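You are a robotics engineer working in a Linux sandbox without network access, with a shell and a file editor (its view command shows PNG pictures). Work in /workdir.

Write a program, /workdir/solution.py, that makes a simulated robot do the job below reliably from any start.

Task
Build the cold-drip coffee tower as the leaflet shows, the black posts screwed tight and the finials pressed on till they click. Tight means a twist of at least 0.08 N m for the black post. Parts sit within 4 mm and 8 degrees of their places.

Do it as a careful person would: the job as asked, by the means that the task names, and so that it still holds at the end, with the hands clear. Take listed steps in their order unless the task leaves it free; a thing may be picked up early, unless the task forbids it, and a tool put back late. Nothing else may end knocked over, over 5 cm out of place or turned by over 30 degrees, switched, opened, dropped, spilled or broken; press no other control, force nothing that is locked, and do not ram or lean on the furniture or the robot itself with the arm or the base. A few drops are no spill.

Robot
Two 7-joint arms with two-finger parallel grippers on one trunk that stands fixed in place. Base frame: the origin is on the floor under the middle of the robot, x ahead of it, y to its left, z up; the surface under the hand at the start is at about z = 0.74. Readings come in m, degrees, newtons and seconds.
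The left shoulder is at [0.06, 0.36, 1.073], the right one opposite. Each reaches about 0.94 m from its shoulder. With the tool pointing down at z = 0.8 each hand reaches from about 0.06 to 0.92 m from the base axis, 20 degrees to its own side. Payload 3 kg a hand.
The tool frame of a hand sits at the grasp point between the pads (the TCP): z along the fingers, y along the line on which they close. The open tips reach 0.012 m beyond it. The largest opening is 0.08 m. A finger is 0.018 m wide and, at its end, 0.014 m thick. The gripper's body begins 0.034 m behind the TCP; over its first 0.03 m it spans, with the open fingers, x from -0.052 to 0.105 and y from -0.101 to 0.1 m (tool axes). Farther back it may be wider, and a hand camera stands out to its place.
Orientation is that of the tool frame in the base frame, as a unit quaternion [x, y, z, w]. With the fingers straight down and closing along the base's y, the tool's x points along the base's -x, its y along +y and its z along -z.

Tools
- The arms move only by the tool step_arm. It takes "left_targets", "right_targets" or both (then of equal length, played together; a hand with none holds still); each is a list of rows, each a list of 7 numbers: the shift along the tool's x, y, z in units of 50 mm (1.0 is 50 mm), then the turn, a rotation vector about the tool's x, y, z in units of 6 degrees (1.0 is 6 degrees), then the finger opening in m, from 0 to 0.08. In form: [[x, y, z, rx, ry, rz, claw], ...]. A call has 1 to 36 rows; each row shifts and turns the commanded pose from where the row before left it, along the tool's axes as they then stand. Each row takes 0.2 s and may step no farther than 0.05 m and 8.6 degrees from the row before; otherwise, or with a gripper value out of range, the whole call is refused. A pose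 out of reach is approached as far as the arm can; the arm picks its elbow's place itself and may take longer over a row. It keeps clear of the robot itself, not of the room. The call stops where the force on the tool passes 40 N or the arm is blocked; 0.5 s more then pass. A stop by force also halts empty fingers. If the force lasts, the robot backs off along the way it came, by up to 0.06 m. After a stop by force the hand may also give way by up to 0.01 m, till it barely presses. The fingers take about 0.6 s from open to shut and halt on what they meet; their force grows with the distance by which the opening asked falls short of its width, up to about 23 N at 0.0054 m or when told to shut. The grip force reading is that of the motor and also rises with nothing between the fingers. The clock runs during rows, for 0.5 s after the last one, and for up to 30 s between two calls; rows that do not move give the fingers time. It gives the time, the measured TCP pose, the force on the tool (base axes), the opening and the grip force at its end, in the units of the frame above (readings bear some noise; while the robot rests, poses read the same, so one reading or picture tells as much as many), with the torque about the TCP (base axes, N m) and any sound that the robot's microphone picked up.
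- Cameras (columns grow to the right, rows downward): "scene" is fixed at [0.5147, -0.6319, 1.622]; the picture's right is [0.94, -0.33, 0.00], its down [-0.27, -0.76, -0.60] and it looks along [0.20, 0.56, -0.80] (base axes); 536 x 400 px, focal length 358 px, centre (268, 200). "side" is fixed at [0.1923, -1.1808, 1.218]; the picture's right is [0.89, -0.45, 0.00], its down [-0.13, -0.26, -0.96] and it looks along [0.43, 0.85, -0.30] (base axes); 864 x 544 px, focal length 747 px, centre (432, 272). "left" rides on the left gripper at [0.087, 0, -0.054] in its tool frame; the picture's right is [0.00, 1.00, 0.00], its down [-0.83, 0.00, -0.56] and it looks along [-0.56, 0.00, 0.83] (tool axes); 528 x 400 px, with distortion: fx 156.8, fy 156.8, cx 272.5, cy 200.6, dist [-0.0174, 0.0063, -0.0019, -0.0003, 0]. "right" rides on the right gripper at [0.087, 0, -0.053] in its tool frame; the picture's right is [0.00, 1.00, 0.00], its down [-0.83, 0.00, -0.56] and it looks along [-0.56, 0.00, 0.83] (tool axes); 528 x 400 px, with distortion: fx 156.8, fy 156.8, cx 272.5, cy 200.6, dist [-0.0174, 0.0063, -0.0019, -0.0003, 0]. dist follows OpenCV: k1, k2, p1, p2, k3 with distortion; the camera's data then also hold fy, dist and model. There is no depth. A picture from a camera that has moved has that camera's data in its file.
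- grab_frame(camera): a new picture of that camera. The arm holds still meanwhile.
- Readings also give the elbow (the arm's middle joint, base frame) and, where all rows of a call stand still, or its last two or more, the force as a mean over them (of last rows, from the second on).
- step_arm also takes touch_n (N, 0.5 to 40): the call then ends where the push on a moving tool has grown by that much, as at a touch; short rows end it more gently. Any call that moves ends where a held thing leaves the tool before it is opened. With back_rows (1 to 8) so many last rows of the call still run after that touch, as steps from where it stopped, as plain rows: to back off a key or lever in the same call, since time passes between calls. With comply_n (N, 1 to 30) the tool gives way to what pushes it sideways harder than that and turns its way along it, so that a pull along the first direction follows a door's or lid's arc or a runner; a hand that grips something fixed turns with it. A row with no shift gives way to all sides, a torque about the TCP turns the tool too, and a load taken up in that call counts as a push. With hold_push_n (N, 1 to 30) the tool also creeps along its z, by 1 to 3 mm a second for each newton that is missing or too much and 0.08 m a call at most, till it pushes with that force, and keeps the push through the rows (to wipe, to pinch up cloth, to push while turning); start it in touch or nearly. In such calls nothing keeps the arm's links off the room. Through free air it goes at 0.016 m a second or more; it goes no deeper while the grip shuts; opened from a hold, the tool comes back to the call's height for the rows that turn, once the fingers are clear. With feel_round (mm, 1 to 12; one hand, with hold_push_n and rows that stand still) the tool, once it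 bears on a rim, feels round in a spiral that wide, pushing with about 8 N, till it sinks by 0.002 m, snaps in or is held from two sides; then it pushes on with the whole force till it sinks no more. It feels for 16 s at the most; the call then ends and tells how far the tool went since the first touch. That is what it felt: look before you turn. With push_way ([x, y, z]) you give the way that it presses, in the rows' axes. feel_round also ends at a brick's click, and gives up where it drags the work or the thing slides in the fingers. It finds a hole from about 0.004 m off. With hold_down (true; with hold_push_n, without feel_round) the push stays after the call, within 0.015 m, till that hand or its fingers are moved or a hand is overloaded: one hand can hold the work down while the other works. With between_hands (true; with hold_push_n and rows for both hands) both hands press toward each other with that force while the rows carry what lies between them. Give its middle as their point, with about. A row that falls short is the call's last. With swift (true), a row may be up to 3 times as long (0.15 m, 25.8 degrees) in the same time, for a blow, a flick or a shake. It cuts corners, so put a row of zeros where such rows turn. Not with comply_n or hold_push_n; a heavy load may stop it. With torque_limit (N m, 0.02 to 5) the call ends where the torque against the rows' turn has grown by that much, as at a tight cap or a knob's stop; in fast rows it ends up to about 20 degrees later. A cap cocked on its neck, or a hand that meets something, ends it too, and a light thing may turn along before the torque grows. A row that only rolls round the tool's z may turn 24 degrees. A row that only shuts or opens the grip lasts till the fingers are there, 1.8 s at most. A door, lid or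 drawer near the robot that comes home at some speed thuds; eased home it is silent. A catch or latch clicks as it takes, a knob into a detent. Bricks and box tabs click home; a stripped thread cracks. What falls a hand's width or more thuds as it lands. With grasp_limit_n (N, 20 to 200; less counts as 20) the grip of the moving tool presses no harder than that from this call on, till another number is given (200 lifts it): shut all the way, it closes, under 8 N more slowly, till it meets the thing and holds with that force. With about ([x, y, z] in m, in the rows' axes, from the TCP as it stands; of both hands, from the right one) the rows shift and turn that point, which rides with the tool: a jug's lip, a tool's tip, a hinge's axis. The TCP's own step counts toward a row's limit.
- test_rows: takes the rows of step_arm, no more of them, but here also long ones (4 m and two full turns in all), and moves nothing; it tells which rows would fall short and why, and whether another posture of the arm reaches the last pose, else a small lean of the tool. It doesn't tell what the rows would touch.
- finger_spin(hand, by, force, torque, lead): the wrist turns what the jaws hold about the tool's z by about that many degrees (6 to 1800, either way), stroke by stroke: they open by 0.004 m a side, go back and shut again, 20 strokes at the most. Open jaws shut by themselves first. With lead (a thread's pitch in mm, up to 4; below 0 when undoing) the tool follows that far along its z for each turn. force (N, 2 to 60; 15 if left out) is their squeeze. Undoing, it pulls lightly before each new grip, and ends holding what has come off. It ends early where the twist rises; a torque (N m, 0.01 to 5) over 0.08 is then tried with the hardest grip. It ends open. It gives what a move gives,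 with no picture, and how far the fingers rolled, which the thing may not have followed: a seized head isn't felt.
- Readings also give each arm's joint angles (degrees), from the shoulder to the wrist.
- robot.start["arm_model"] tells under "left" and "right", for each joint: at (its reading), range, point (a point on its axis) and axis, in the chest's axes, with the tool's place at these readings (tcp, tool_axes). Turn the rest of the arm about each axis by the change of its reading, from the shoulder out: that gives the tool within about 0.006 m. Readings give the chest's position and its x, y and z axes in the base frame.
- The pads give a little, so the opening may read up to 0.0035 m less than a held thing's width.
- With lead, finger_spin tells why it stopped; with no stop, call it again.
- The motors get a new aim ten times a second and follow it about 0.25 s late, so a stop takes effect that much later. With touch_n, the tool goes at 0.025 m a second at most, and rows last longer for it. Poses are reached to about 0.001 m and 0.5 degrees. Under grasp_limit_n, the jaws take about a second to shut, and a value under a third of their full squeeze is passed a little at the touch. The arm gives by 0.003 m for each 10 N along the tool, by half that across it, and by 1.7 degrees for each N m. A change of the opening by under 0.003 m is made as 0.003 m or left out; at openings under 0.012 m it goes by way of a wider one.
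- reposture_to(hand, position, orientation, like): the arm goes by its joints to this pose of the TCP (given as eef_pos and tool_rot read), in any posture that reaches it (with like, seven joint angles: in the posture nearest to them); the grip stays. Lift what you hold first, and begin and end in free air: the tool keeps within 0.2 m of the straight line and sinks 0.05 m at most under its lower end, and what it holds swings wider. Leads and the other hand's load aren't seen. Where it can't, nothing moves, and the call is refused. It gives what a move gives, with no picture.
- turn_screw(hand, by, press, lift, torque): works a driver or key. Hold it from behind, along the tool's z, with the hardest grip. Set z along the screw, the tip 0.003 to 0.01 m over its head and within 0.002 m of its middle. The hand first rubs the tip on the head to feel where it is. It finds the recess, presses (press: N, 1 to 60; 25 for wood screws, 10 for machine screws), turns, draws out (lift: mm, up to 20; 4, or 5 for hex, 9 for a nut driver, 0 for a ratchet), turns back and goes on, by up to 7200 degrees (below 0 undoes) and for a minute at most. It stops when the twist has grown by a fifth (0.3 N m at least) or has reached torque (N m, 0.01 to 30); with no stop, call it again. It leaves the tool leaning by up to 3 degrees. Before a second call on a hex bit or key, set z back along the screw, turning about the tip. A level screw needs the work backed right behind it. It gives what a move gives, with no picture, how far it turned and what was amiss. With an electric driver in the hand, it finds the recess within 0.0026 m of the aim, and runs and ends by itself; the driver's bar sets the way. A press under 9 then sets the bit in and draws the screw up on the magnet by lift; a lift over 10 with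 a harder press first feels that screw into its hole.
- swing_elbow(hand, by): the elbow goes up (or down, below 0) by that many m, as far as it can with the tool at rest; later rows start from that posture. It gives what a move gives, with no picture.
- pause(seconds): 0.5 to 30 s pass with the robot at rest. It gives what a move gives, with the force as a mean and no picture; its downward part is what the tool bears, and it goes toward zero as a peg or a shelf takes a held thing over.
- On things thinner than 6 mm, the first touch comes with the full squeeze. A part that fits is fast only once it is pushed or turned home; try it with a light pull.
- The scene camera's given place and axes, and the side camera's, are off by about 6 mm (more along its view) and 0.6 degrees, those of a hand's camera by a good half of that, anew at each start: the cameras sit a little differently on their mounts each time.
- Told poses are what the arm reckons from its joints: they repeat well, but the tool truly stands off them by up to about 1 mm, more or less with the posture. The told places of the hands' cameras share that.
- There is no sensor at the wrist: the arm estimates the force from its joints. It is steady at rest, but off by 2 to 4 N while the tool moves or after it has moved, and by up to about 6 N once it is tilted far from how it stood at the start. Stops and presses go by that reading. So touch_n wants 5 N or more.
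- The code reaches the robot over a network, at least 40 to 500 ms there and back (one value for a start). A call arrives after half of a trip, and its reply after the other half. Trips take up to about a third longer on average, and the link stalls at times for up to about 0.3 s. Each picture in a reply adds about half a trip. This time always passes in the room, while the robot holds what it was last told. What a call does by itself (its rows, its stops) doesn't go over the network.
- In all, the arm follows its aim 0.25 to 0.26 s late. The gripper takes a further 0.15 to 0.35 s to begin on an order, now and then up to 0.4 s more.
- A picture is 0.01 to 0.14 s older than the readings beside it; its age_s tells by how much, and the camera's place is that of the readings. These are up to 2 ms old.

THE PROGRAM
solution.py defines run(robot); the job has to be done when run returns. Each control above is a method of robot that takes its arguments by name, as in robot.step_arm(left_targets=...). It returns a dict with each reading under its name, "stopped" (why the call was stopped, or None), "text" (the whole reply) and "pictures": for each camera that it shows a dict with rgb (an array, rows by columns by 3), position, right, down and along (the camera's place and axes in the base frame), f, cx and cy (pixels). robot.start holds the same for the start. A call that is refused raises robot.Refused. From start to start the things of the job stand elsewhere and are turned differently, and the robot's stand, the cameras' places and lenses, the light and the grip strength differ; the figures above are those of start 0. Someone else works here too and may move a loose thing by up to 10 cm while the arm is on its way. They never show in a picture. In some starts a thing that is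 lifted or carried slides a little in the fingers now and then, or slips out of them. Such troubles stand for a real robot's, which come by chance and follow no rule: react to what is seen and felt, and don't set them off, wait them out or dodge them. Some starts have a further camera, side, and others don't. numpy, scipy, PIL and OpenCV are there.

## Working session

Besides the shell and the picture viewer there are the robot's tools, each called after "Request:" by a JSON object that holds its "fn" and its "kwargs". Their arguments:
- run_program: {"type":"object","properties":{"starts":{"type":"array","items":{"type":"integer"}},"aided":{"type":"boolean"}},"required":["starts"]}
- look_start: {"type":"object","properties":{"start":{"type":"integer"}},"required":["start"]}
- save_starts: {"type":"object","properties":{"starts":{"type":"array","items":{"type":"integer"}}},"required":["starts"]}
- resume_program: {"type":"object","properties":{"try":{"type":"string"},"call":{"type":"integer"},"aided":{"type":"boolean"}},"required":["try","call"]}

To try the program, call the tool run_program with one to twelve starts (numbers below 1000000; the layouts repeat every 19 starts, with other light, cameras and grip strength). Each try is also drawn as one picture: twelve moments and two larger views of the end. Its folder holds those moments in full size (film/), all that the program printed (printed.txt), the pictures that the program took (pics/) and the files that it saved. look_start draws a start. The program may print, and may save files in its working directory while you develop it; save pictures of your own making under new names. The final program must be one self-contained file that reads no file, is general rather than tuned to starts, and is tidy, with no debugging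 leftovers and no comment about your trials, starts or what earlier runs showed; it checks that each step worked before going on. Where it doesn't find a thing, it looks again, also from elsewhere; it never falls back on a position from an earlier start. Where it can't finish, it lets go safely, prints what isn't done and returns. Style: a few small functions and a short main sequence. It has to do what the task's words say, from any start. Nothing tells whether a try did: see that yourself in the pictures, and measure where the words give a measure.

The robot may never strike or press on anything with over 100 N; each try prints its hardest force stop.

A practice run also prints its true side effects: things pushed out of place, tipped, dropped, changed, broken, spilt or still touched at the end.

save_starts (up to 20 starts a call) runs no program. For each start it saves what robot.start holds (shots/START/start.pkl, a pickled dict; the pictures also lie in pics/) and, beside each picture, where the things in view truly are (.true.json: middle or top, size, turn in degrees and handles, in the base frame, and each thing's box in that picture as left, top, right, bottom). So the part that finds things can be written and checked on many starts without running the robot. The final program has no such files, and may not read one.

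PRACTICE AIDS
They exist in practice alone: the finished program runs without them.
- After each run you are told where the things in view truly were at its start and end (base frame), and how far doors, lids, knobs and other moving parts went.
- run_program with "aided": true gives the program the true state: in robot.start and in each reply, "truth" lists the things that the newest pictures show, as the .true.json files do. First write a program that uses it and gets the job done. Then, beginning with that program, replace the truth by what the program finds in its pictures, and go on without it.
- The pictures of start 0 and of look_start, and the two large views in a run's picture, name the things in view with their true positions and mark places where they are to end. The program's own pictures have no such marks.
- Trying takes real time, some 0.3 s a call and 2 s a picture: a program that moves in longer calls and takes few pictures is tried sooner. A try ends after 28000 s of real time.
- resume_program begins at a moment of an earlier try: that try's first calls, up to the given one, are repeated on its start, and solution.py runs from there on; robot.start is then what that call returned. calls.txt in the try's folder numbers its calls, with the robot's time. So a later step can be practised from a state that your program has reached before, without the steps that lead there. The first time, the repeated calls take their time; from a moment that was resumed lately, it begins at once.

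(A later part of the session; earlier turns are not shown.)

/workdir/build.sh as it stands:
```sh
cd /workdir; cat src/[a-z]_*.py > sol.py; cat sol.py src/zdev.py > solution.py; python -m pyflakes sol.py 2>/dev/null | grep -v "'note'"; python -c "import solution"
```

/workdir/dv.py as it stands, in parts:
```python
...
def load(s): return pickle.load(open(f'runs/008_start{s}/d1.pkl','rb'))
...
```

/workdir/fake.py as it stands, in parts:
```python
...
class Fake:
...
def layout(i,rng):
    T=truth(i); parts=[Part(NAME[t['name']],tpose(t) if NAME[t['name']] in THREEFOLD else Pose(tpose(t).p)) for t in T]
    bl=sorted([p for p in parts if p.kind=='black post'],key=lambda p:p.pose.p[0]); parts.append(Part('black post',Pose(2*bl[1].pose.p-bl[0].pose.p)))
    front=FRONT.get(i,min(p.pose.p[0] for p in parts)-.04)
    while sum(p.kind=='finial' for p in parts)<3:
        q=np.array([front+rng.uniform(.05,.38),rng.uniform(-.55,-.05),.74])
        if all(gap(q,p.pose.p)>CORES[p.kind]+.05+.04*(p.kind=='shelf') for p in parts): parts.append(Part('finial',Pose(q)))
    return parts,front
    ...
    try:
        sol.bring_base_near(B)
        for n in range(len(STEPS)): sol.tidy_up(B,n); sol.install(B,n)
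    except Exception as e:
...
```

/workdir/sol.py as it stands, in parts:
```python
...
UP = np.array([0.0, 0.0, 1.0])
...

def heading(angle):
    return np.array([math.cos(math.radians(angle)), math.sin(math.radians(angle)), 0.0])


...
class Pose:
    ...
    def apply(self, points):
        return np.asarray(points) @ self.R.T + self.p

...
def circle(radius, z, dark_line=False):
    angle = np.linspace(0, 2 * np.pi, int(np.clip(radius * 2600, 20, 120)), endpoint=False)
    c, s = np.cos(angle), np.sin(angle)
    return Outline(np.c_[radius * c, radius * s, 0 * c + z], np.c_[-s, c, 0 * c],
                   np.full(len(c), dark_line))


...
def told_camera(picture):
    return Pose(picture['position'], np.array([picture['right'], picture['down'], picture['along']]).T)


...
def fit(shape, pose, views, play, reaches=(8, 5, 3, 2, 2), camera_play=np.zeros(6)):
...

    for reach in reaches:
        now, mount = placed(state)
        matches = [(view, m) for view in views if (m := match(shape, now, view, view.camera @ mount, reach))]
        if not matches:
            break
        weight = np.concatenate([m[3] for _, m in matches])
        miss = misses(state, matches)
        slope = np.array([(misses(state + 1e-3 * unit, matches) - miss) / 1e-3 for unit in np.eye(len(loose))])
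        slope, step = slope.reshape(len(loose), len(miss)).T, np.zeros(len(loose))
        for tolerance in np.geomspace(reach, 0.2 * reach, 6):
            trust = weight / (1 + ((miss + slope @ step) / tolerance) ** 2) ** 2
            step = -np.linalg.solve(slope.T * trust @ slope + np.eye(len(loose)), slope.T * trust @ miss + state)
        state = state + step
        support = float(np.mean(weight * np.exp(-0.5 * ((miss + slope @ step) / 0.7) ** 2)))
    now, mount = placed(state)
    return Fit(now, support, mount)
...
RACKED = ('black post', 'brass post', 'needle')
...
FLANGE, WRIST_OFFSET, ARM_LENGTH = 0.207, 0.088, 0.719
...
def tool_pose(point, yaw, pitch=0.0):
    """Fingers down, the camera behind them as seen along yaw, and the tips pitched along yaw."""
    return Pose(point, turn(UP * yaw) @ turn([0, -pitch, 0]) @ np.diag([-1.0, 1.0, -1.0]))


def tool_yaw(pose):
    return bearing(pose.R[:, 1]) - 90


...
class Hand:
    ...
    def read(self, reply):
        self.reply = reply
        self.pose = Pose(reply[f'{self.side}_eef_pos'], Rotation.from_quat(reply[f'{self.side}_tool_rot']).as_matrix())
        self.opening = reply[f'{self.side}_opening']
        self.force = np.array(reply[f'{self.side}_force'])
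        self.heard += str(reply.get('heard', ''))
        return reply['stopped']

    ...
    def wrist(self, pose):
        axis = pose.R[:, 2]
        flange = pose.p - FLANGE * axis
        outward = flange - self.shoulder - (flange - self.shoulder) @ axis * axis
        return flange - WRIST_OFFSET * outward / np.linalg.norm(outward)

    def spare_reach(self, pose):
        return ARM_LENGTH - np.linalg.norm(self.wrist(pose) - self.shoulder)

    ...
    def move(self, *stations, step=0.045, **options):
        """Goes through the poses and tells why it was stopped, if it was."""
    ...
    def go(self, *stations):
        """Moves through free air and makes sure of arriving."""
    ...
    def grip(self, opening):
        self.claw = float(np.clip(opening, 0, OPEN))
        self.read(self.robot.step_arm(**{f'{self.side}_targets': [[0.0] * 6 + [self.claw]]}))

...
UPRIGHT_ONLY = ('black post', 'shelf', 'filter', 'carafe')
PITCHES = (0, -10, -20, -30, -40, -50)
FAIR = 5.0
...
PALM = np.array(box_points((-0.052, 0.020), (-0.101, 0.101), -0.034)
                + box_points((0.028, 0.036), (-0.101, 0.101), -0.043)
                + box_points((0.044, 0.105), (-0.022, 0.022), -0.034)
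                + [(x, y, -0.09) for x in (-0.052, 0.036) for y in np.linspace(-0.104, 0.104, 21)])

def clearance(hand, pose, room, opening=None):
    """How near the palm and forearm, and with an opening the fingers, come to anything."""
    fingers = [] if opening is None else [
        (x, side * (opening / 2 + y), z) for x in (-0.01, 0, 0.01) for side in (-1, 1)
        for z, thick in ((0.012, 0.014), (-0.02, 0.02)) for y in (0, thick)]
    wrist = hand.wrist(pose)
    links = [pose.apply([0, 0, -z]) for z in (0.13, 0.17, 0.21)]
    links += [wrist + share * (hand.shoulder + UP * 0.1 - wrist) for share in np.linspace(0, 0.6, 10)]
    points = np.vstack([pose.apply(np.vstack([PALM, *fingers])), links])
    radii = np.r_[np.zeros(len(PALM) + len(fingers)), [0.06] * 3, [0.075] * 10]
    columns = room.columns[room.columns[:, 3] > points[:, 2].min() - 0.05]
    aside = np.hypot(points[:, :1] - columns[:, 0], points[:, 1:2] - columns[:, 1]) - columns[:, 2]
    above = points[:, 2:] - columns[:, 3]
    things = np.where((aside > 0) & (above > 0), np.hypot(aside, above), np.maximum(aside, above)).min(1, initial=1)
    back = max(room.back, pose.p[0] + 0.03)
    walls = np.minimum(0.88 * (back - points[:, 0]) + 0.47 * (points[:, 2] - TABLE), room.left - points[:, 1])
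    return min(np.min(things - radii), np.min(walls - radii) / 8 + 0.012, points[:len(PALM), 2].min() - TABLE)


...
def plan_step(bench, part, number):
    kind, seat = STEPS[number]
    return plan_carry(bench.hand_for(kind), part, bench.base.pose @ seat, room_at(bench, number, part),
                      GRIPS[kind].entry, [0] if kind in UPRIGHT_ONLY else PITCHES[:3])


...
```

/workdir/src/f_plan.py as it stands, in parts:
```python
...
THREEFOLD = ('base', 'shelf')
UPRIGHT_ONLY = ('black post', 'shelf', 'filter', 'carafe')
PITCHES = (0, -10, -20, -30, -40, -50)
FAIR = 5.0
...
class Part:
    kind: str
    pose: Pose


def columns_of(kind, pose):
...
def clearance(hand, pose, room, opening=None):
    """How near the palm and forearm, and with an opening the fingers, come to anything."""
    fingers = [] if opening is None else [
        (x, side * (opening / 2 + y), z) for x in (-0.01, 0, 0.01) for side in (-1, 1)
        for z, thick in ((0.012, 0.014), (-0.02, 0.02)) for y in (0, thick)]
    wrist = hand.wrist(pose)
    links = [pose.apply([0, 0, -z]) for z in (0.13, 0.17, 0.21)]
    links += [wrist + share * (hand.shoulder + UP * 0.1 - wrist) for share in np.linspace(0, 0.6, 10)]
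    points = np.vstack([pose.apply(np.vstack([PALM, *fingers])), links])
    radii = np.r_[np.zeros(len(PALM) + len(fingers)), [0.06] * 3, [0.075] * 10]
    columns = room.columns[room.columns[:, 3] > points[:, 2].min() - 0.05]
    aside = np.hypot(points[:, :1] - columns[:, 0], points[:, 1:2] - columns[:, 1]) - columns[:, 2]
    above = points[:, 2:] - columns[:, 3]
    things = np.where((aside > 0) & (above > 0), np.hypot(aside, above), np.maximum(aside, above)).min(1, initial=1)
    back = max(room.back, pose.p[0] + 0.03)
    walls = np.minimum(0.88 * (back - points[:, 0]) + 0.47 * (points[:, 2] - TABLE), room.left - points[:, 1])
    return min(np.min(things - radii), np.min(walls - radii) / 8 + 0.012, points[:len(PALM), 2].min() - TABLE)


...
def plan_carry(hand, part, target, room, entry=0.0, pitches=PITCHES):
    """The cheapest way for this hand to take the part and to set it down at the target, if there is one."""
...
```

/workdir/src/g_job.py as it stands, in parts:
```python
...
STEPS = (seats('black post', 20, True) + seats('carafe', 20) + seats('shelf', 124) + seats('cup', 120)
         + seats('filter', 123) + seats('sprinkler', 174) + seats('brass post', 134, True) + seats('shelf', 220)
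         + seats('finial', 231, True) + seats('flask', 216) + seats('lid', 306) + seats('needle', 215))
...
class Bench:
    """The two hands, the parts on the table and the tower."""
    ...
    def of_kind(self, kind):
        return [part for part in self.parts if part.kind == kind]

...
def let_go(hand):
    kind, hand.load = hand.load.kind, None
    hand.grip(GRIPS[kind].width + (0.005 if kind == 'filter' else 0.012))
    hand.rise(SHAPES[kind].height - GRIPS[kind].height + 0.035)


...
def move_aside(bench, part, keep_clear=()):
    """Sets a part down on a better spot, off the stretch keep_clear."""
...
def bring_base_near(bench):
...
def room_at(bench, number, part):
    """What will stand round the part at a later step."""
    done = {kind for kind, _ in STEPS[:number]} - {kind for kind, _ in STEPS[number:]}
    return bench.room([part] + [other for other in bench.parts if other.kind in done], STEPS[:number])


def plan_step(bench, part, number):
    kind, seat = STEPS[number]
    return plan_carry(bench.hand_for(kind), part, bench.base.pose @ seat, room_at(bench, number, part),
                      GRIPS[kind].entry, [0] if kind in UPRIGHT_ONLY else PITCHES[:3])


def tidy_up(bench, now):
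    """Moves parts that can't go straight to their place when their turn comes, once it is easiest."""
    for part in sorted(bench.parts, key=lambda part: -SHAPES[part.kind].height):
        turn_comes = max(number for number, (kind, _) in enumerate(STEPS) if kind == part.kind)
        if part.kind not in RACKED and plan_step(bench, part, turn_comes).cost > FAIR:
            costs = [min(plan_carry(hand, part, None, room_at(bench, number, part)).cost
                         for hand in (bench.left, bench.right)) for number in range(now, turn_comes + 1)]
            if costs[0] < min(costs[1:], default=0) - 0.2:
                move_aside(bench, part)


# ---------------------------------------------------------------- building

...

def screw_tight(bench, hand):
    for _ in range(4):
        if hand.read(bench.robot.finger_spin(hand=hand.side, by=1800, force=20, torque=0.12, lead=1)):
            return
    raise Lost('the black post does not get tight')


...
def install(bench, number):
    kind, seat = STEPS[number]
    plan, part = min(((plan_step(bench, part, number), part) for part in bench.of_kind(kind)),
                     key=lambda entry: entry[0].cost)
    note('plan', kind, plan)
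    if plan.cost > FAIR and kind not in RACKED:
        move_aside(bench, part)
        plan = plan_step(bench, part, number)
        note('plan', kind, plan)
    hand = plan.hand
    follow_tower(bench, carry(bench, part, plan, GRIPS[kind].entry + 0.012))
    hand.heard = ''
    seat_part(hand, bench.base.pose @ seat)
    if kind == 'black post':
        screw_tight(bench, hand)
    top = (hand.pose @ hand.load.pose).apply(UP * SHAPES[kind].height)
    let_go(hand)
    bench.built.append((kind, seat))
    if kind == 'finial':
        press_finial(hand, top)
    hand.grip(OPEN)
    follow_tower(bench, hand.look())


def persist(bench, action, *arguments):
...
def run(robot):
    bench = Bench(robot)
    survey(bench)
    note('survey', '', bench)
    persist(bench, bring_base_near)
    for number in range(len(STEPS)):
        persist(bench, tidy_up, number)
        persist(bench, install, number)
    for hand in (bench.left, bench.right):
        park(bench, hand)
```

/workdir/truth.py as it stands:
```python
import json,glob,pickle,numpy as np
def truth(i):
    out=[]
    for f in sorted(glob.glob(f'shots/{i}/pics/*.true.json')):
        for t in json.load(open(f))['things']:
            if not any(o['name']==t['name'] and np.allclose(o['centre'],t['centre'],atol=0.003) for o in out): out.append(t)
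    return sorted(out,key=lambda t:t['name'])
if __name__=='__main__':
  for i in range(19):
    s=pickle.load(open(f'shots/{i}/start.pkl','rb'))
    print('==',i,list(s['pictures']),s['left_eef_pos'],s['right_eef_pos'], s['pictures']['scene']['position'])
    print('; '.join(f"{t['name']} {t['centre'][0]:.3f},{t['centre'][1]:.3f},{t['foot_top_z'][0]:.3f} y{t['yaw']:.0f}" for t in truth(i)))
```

View /workdir/pics/hand.png

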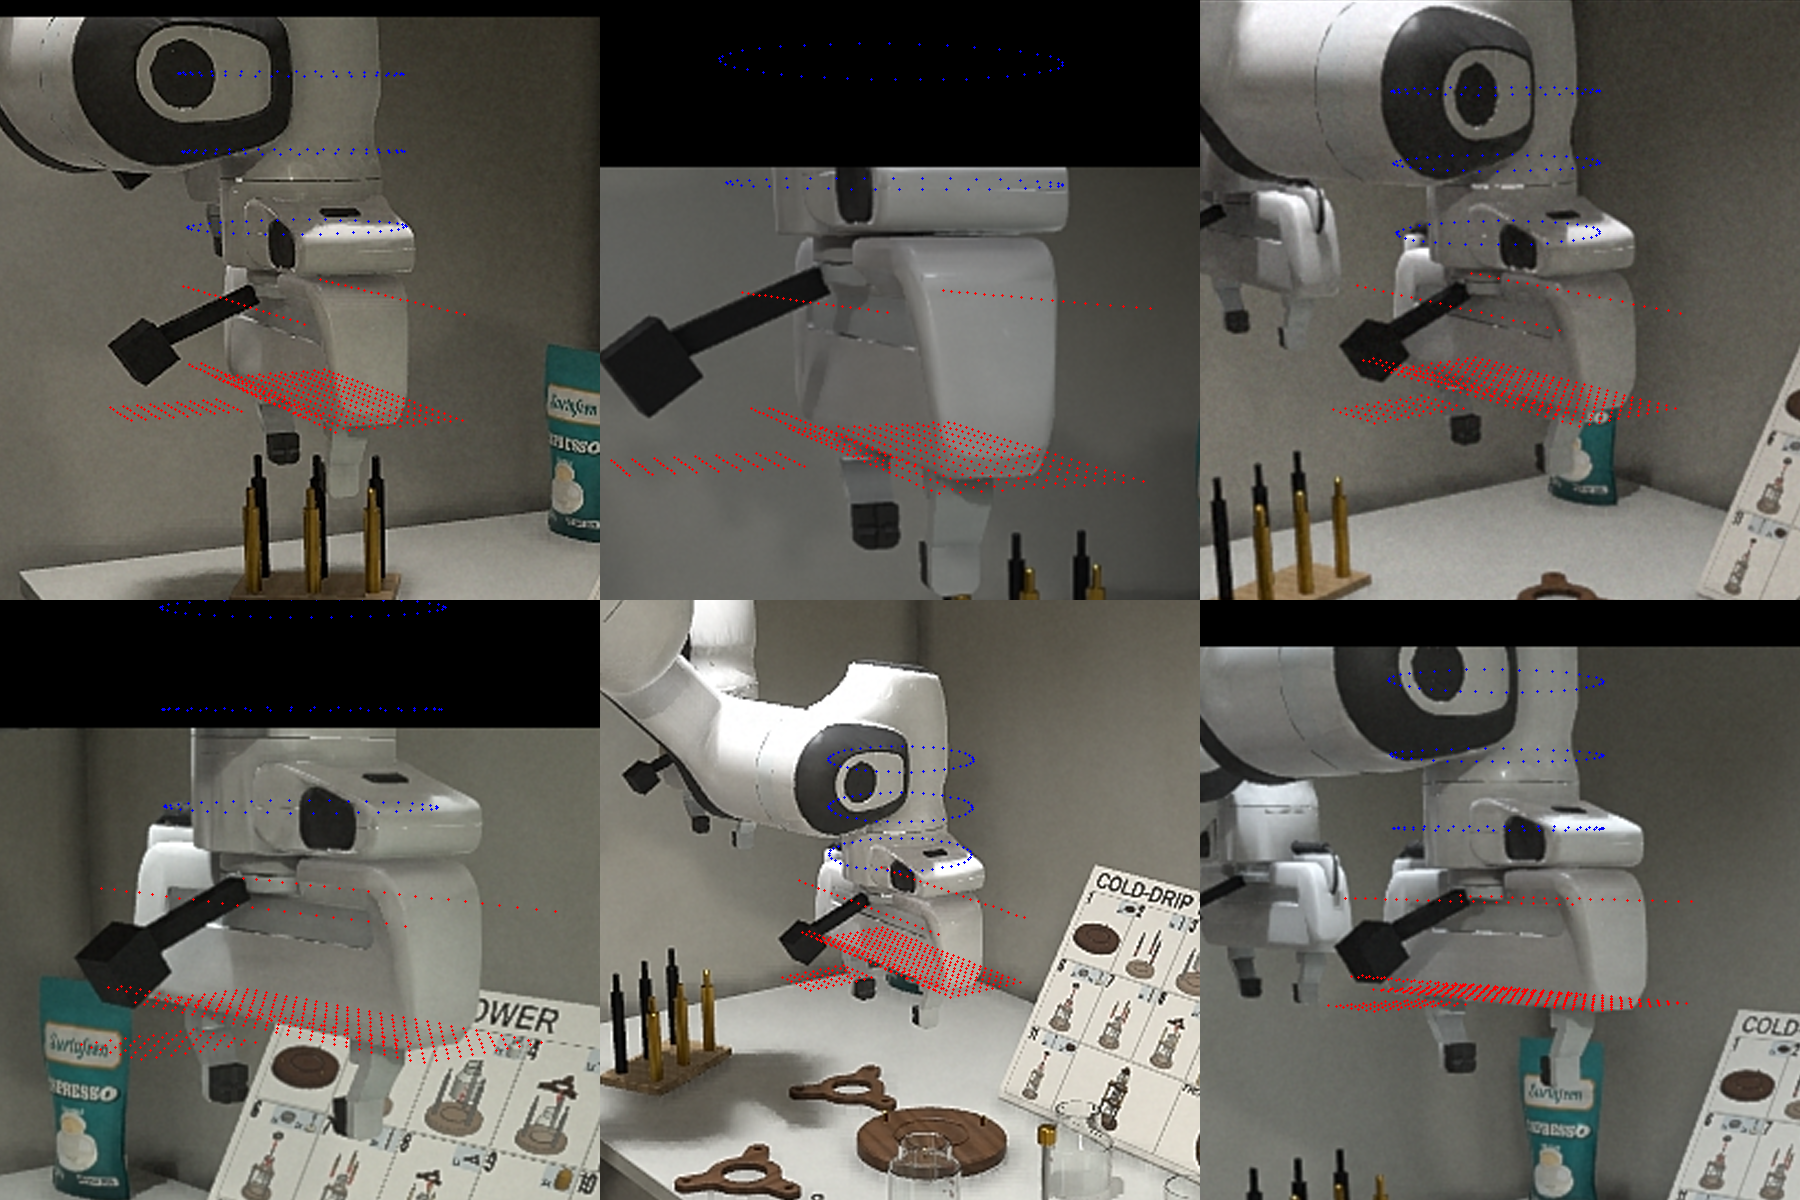

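```bash
cd /workdir; python - <<'E'
p='src/f_plan.py'; s=open(p).read()
s=s.replace("[0.06] * 3, [0.075] * 10","0.046, 0.046, 0.056, [0.075] * 10")
s=s.replace("UPRIGHT_ONLY = ('black post', 'shelf', 'filter', 'carafe')","UPRIGHT_ONLY = ('shelf', 'filter', 'carafe')")
s=s.replace("""    kind: str
    pose: Pose
""","""    kind: str
    pose: Pose
    move_before: int = -1
""")
open(p,'w').write(s)
p='src/g_job.py'; s=open(p).read()
a=s.index("def tidy_up("); b=s.index("# ---------------------------------------------------------------- building")
s=s[:a]+'''def taking_cost(bench, part, number):
    room = room_at(bench, number, part)
    return min(plan_carry(hand, part, None, room).cost for hand in (bench.left, bench.right))


def schedule_moves(bench):
    """Marks the parts that had better be moved before the growing tower gets in their way."""
    for part in bench.parts:
        turn_comes = max(number for number, (kind, _) in enumerate(STEPS) if kind == part.kind)
        direct = plan_step(bench, part, turn_comes).cost
        if part.kind not in RACKED and direct > FAIR:
            costs = [taking_cost(bench, part, number) for number in range(turn_comes + 1)]
            if min(costs) < direct - 2:
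                part.move_before = max(number for number, cost in enumerate(costs) if cost < min(costs) + 0.2)


def tidy_up(bench, number):
    for part in [part for part in bench.parts if part.move_before == number]:
        move_aside(bench, part)
        part.move_before = -1


'''+s[b:]
s=s.replace("if plan.cost > FAIR and kind not in RACKED:","if plan.cost > FAIR and kind not in RACKED and taking_cost(bench, part, number) < plan.cost - 2:")
s=s.replace("""    persist(bench, bring_base_near)
""","""    persist(bench, bring_base_near)
    schedule_moves(bench)
""")
s=s.replace("""    if kind == 'black post':
        screw_tight(bench, hand)
""","""    if kind == 'black post':
        screw_tight(bench, hand, bench.base.pose @ seat)
""")
s=s.replace("""def screw_tight(bench, hand):
""","""def screw_tight(bench, hand, seat):
    if hand.pose.lean < 178:
        post = hand.load
        let_go(hand)
        hand.go(tool_pose(seat.apply(UP * 0.15), tool_yaw(hand.pose)))
        hand.move(tool_pose(seat.apply(UP * 0.104), tool_yaw(hand.pose)), step=0.005, touch_n=10)
        hand.grip(0)
        hand.load = post
""")
open(p,'w').write(s)
p='fake.py'; s=open(p).read()
s=s.replace("sol.bring_base_near(B)\n","sol.bring_base_near(B); sol.schedule_moves(B)\n")
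open(p,'w').write(s)
E
sh build.sh; time python fake.py 0 1 2 3 4 5 6 7 8 9 > f1.txt 2>&1 & python fake.py 10 11 12 13 14 15 16 17 18 > f2.txt 2>&1; wait; cat f1.txt f2.txt | cut -c1-420
cat > t8.py <<'E'
from fake import *
i=2; parts,front=layout(i,np.random.default_rng(i)); F=Fake(pickle.load(open(f'shots/{i}/start.pkl','rb'))); B=Bench(F)
B.base=[p for p in parts if p.kind=='base'][0]; B.parts=[p for p in parts if p is not B.base]; B.walls=front+.45,.6
lid=B.of_kind('lid')[0]; room=room_at(B,16,lid)
for pitch in PITCHES:
    pl=plan_carry(B.right,lid,None,room,0,[pitch])
    if pl.take: print(pitch,pl.cost,tool_yaw(pl.take),B.right.spare_reach(pl.take)*1e3,clearance(B.right,pl.take,room)*1e3,clearance(B.right,pl.take,room._replace(back=9))*1e3)
print(room.columns*1e3)
E
python t8.py
```

```text
0 315s cpu2 slide base 0.0 p0 r81mm 
1 339s cpu3 aside carafe 0.4 p0 r301mm; slide base 0.6 p0 r130mm; plan black post 2.3 p20; plan sprinkler 2.3 p20; aside shelf 1.5 p10 l82mm 
2 338s cpu4 slide base 0.0 p0 r10mm; aside carafe 2.3 p20 r310mm; aside lid 20.5 p40 r161mm {'lid': array([18., 80., -2.])}
3 300s cpu2  
4 310s cpu2 slide base 0.3 p0 l58mm 
5 295s cpu2 slide base 0.1 p0 l36mm; plan lid 2.4 p20 
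6 367s cpu12 aside sprinkler 0.2 p0 r184mm; slide base 1.0 p0 r133mm; aside carafe 2.0 p10 r113mm; plan finial 7.4 p20; aside finial 4.8 p40 r45mm; aside finial 4.6 p40 r20mm {'finial': array([99., 46.,  0.])}
7 297s cpu6 slide base 0.0 p0 l28mm; plan finial 5.3 p0 {'finial': array([99., 70.,  3.])}
8 289s cpu2 plan finial 3.2 p10 
9 302s cpu4 aside finial 1.9 p10 r367mm 
10 340s cpu3 slide base 0.0 p0 r85mm; aside filter 7.0 p40 r184mm; plan cup 2.3 p20 
11 347s cpu5 aside cup 0.2 p0 r228mm; aside finial 0.5 p0 r460mm; slide base 0.2 p0 r184mm; aside carafe 2.4 p20 r213mm; plan flask 2.4 p20 
12 293s cpu2  
13 285s cpu2  
14 294s cpu2 slide base 0.1 p0 l22mm 
15 283s cpu2  
16 316s cpu4 aside finial 2.9 p20 r221mm; aside filter 1.6 p10 r100mm 
17 308s cpu2 slide base 0.0 p0 r36mm 
18 337s cpu4 aside shelf 0.5 p0 r63mm; slide base 0.2 p0 r166mm; aside carafe 1.8 p10 r209mm; plan finial 2.6 p20; plan finial 10.9 p10 {'finial': array([ 4., 41.,  1.])}
-20 37.0419735535518 -220.0 7.346023975403182 -9.196300805113507 -9.196300805113507
-30 27.338999607486212 -230.00000000000003 10.240292476474067 -5.333895151802243 -5.333895151802243
-40 19.7928258683876 -230.00000000000003 17.610304218560692 -2.0622649503428265 -2.0622649503428265
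-50 12.745701665473195 -230.00000000000003 21.508166343977674 1.0204676871554685 1.0204676871554685
[[ 757. -297.    4.  764.]
 [ 757. -297.    4.  859.]
 [ 757. -297.    9.  859.]
 [ 757. -297.    9.  875.]
 [ 681.  -29.   84.  760.]
 [ 673.   35.    3.  772.]
 [ 630.  -68.    3.  772.]
 [ 740.  -54.    3.  772.]
 [ 673.   35.    8.  864.]
 [ 673.   35.    4.  864.]
 [ 673.   35.    4.  887.]
 [ 673.   35.    3.  888.]
 [ 630.  -68.    8.  864.]
 [ 630.  -68.    4.  864.]
 [ 630.  -68.    4.  887.]
 [ 630.  -68.    3.  888.]
 [ 740.  -54.    8.  864.]
 [ 740.  -54.    4.  864.]
 [ 740.  -54.    4.  887.]
 [ 740.  -54.    3.  888.]
 [ 681.  -29.   38.  814.]
 [ 681.  -29.   24.  830.]
 [ 681.  -29.   24.  848.]
 [ 681.  -29.   42.  874.]
 [ 673.   35.   15.  874.]
 [ 630.  -68.   15.  874.]
 [ 740.  -54.   15.  874.]
 [ 681.  -29.   24.  874.]
 [ 681.  -29.   29.  874.]
 [ 681.  -29.   29.  920.]
 [ 681.  -29.   20.  869.]
 [ 681.  -29.    2.  869.]
 [ 681.  -29.    2.  900.]
 [ 681.  -29.    6.  900.]
 [ 681.  -29.    6.  912.]
 [ 681.  -29.   24.  920.]
 [ 681.  -29.   29.  920.]
 [ 681.  -29.   29.  929.]
 [ 673.   35.    8.  960.]
 [ 673.   35.    4.  960.]
 [ 673.   35.    4.  979.]
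 [ 673.   35.    3.  980.]
 [ 630.  -68.    8.  960.]
 [ 630.  -68.    4.  960.]
 [ 630.  -68.    4.  979.]
 [ 630.  -68.    3.  980.]
 [ 740.  -54.    8.  960.]
 [ 740.  -54.    4.  960.]
 [ 740.  -54.    4.  979.]
 [ 740.  -54.    3.  980.]
 [ 681.  -29.   42.  970.]
 [ 673.   35.   15.  970.]
 [ 630.  -68.   15.  970.]
 [ 740.  -54.   15.  970.]
 [ 673.   35.   10.  987.]
 [ 673.   35.    5.  991.]
 [ 673.   35.    2.  992.]
 [ 630.  -68.   10.  987.]
 [ 630.  -68.    5.  991.]
 [ 630.  -68.    2.  992.]
 [ 740.  -54.   10.  987.]
 [ 740.  -54.    5.  991.]
 [ 740.  -54.    2.  992.]
 [ 681.  -29.   24.  970.]
 [ 681.  -29.   36.  970.]
 [ 681.  -29.   36. 1027.]
 [ 681.  -29.   26. 1036.]
 [ 681.  -29.   26. 1052.]]
real	0m40.837s
user	0m40.546s
sys	0m0.076s
```

```bash
cd /workdir; python - <<'E'
p='src/f_plan.py'; s=open(p).read()
a=s.index("    wrist = hand.wrist(pose)\n"); b=s.index("    columns = room.columns[")
s=s[:a]+'''    balls = arm_balls(hand, pose)
    points = np.vstack([pose.apply(np.vstack([PALM, *fingers])), balls[:, :3]])
    radii = np.r_[np.zeros(len(PALM) + len(fingers)), balls[:, 3]]
'''+s[b:]
s=s.replace("def clearance(",'''def arm_balls(hand, pose):
    """Balls (x, y, z, radius) that fill the wrist and the forearm, which bulges to its right."""
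    wrist = hand.wrist(pose)
    back = unit(hand.shoulder + UP * 0.12 - wrist)
    right = unit(np.cross(back, pose.R[:, 2]))
    balls = [(*pose.apply([0, 0, -z]), 0.046) for z in (0.13, 0.17, 0.21, 0.25)]
    for along in np.arange(-0.04, 0.4, 0.04):
        for aside in np.linspace(0, np.interp(along, [-0.04, 0, 0.06, 0.22], [0.01, 0.08, 0.08, 0]), 3):
            balls.append((*(wrist + along * back + aside * right), 0.053))
    return np.array(balls)


def clearance(''')
s=s.replace("PITCHES = (0, -10, -20, -30, -40, -50)","PITCHES = (0, -7, -14, -21, -28, -35, -42, -49)")
open(p,'w').write(s)
p='src/a_head.py'; s=open(p).read()
s=s.replace("def heading(",'''def unit(vector):
    return vector / np.linalg.norm(vector)


def heading(''')
open(p,'w').write(s)
p='src/c_vision.py'; s=open(p).read()
s=s.replace("1e-3 * unit, matches) - miss) / 1e-3 for unit in","1e-3 * axis, matches) - miss) / 1e-3 for axis in")
open(p,'w').write(s)
p='src/e_hand.py'; s=open(p).read()
s=s.replace("""        outward = flange - self.shoulder - (flange - self.shoulder) @ axis * axis
        return flange - WRIST_OFFSET * outward / np.linalg.norm(outward)""","""        return flange - WRIST_OFFSET * unit(flange - self.shoulder - (flange - self.shoulder) @ axis * axis)""")
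open(p,'w').write(s)
p='src/g_job.py'; s=open(p).read()
s=s.replace("PITCHES[:3]","PITCHES[:4]")
open(p,'w').write(s)
E
sh build.sh; cat > t7.py <<'E'
from sol import *
import pickle,glob,os
out=[]
class R: pass
for i,cam_ in ((4,'side'),(10,'side'),(11,'side'),(7,'side'),(0,'scene'),(4,'scene')):
    st=pickle.load(open(f'shots/{i}/start.pkl','rb')); r=R(); r.start=st
    p=st['pictures'][cam_]; cam=told_camera(p)
    def pr(P):
        l=(P-cam.p)@cam.R; return np.c_[l[:,0]/l[:,2]*p['f']+p['cx'],l[:,1]/l[:,2]*p['f']+p['cy'],p['f']/l[:,2]]
    hs=[Hand(r,s) for s in('left','right')]; c=pr(hs[1].wrist(hs[1].pose)[None])[0]
    K=1.2; M=np.array([[K,0,330-K*c[0]],[0,K,300-K*c[1]]]); im=cv2.warpAffine(np.asarray(p['rgb'])[...,::-1],M,(600,600),flags=cv2.INTER_CUBIC)
    for h,col in zip(hs,((0,0,255),(255,0,0))):
        B=arm_balls(h,h.pose); m=np.zeros((600,600),np.uint8)
        for q,b in zip(pr(B[:,:3]),B): cv2.circle(m,tuple((q[:2]*K+M[:,2]).astype(int)),int(abs(K*q[2]*b[3])),255,-1)
        cv2.drawContours(im,cv2.findContours(m,cv2.RETR_EXTERNAL,cv2.CHAIN_APPROX_NONE)[0],-1,col,1)
    out.append(im)
cv2.imwrite('pics/hand.png',np.vstack([np.hstack(out[:3]),np.hstack(out[3:])]))
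E
python t7.py;  python fake.py 0 1 2 3 4 5 6 7 8 9 > f1.txt 2>&1 & python fake.py 10 11 12 13 14 15 16 17 18 > f2.txt 2>&1; wait; cat f1.txt f2.txt | cut -c1-420
```

```text
0 20s cpu1 slide base 0.0 p0 r81mm; EXC Lost('there is no way to move the shelf') ['  File "/workdir/sol.py", line 1002, in move_aside', "    raise Lost(f'there is no way to move the {part.kind}')"] 
1 337s cpu6 aside carafe 0.4 p0 r301mm; slide base 0.6 p0 r130mm; plan sprinkler 2.4 p21; aside shelf 1.8 p14 l252mm 
2 323s cpu4 slide base 0.0 p0 r10mm; aside carafe 2.4 p21 r310mm; plan lid 2.6 p14 
3 301s cpu3  
4 311s cpu4 slide base 0.3 p0 l58mm 
5 298s cpu4 slide base 0.1 p0 l36mm; plan lid 2.4 p21 
6 340s cpu16 aside sprinkler 0.2 p0 r184mm; slide base 1.0 p0 r133mm; aside carafe 1.8 p14 r113mm; plan finial 5.1 p21; aside finial 3.1 p28 r72mm; plan finial 5.1 p21 
7 296s cpu10 slide base 0.0 p0 l28mm; plan finial 5.3 p0 {'finial': array([99., 70.,  3.])}
8 291s cpu3  
9 308s cpu6 aside finial 1.7 p7 r253mm 
10 343s cpu5 slide base 0.0 p0 r85mm; aside filter 6.1 p49 r184mm; plan cup 2.4 p21; aside shelf 0.4 p0 l45mm 
11 347s cpu8 aside cup 0.2 p0 r228mm; aside finial 0.5 p0 r460mm; slide base 0.2 p0 r184mm; aside carafe 2.5 p21 r213mm 
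12 293s cpu3  
13 289s cpu3  
14 299s cpu4 slide base 0.1 p0 l22mm 
15 287s cpu3  
16 321s cpu7 aside finial 3.0 p21 r221mm; aside filter 1.8 p14 r100mm 
17 309s cpu4 slide base 0.0 p0 r36mm 
18 334s cpu6 aside shelf 0.5 p0 r63mm; slide base 0.2 p0 r166mm; aside carafe 2.0 p14 r215mm; plan finial 2.7 p21; plan finial 11.1 p14 {'finial': array([11., 51.,  1.])}
```

View /workdir/pics/hand.png

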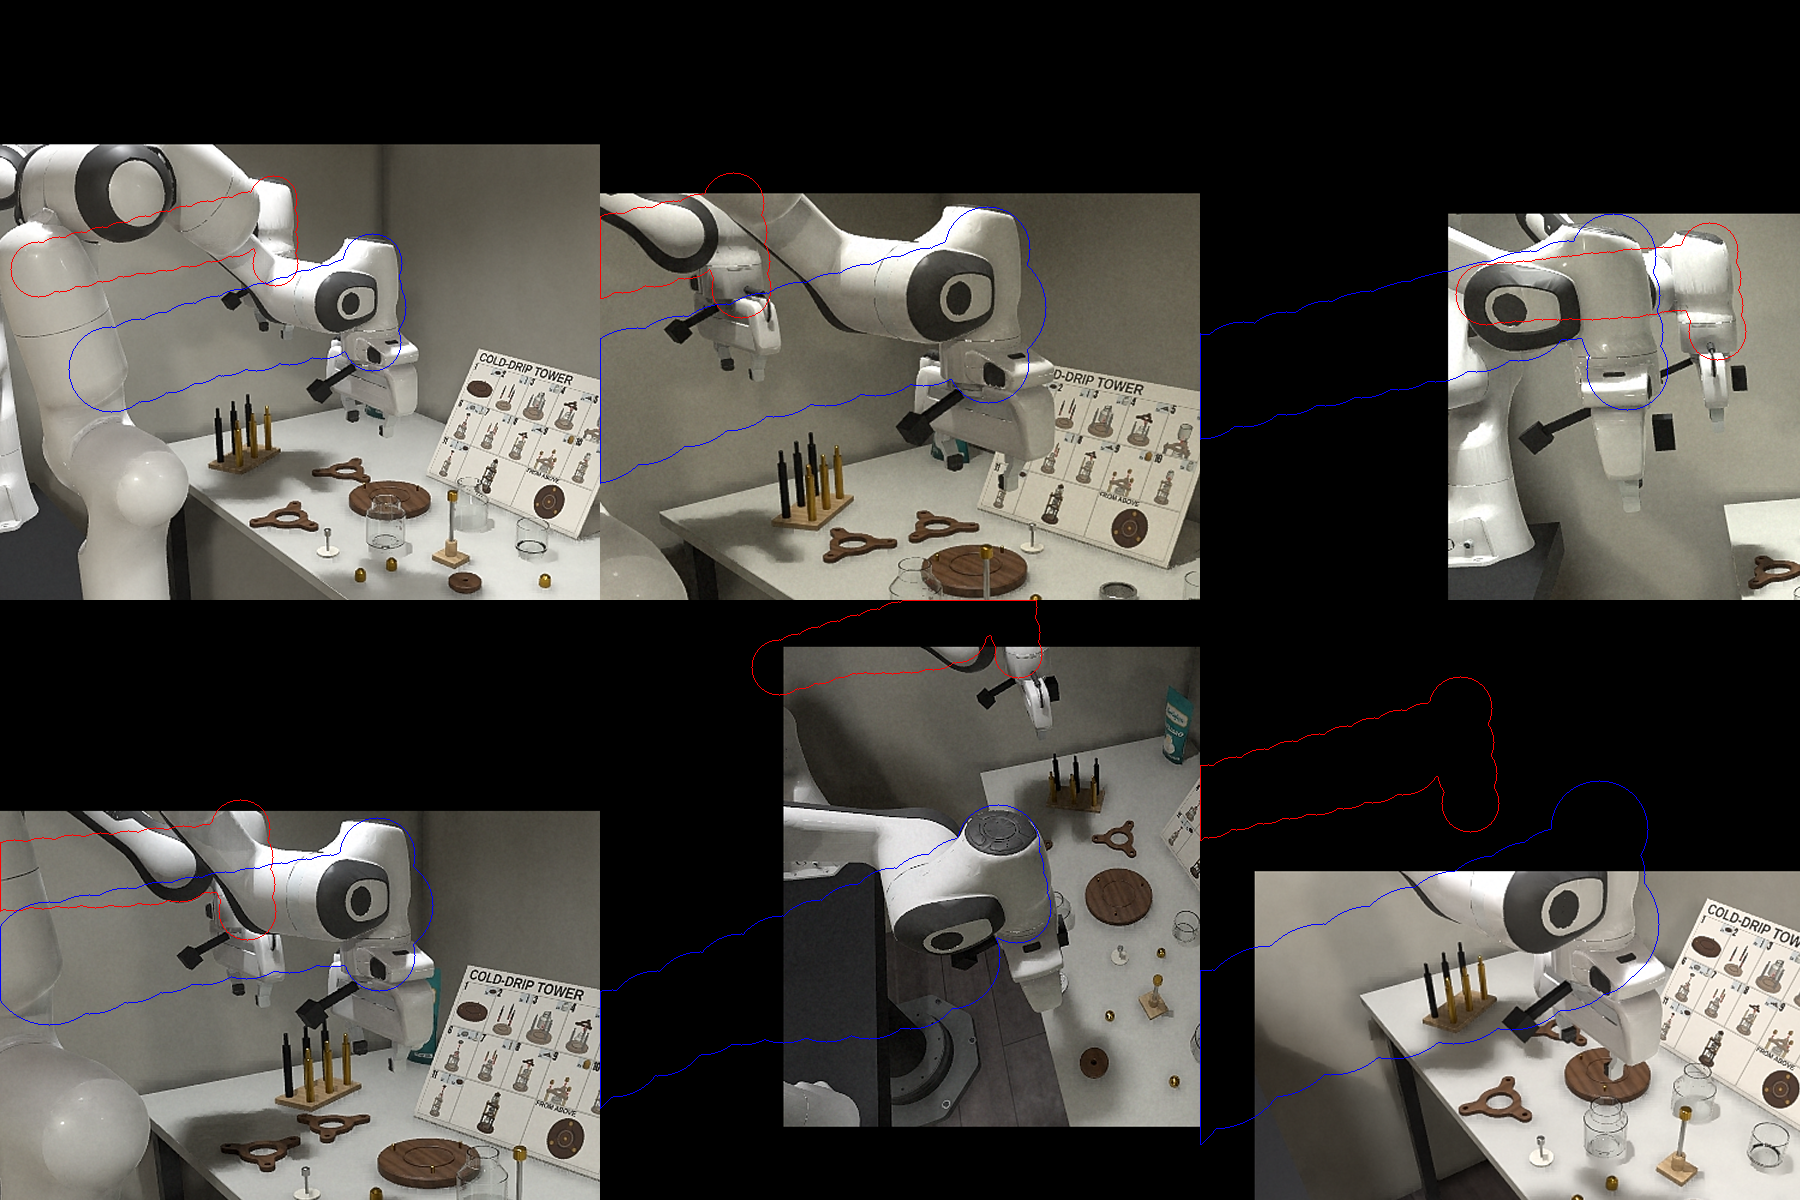

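```bash
cd /workdir; ls runs/009_start15 runs/009_start15/film; python - <<'E'
import cv2,glob,numpy as np
fs=sorted(glob.glob('/workdir/runs/009_start15/film/*'))
ims=[cv2.imread(f) for f in fs]; print([i.shape for i in ims])
ims=[cv2.resize(i,(640,int(640*ims[0].shape[0]/ims[0].shape[1]))) for i in ims[:12]]
cv2.imwrite('/workdir/pics/film.png',np.vstack([np.hstack(ims[k:k+3]) for k in range(0,12,3)]))
E
```

```text
runs/009_start15:
calls.txt
film
film.png
log.txt
pics
printed.txt
rec.pkl
solution.py

runs/009_start15/film:
00_0s.png
01_17s.png
02_46s.png
03_67s.png
04_90s.png
05_197s.png
06_324s.png
07_446s.png
08_523s.png
09_615s.png
10_719s.png
11_831s.png
[(400, 640, 3), (400, 640, 3), (400, 640, 3), (400, 640, 3), (400, 640, 3), (400, 640, 3), (400, 640, 3), (400, 640, 3), (400, 640, 3), (400, 640, 3), (400, 640, 3), (400, 640, 3)]
```

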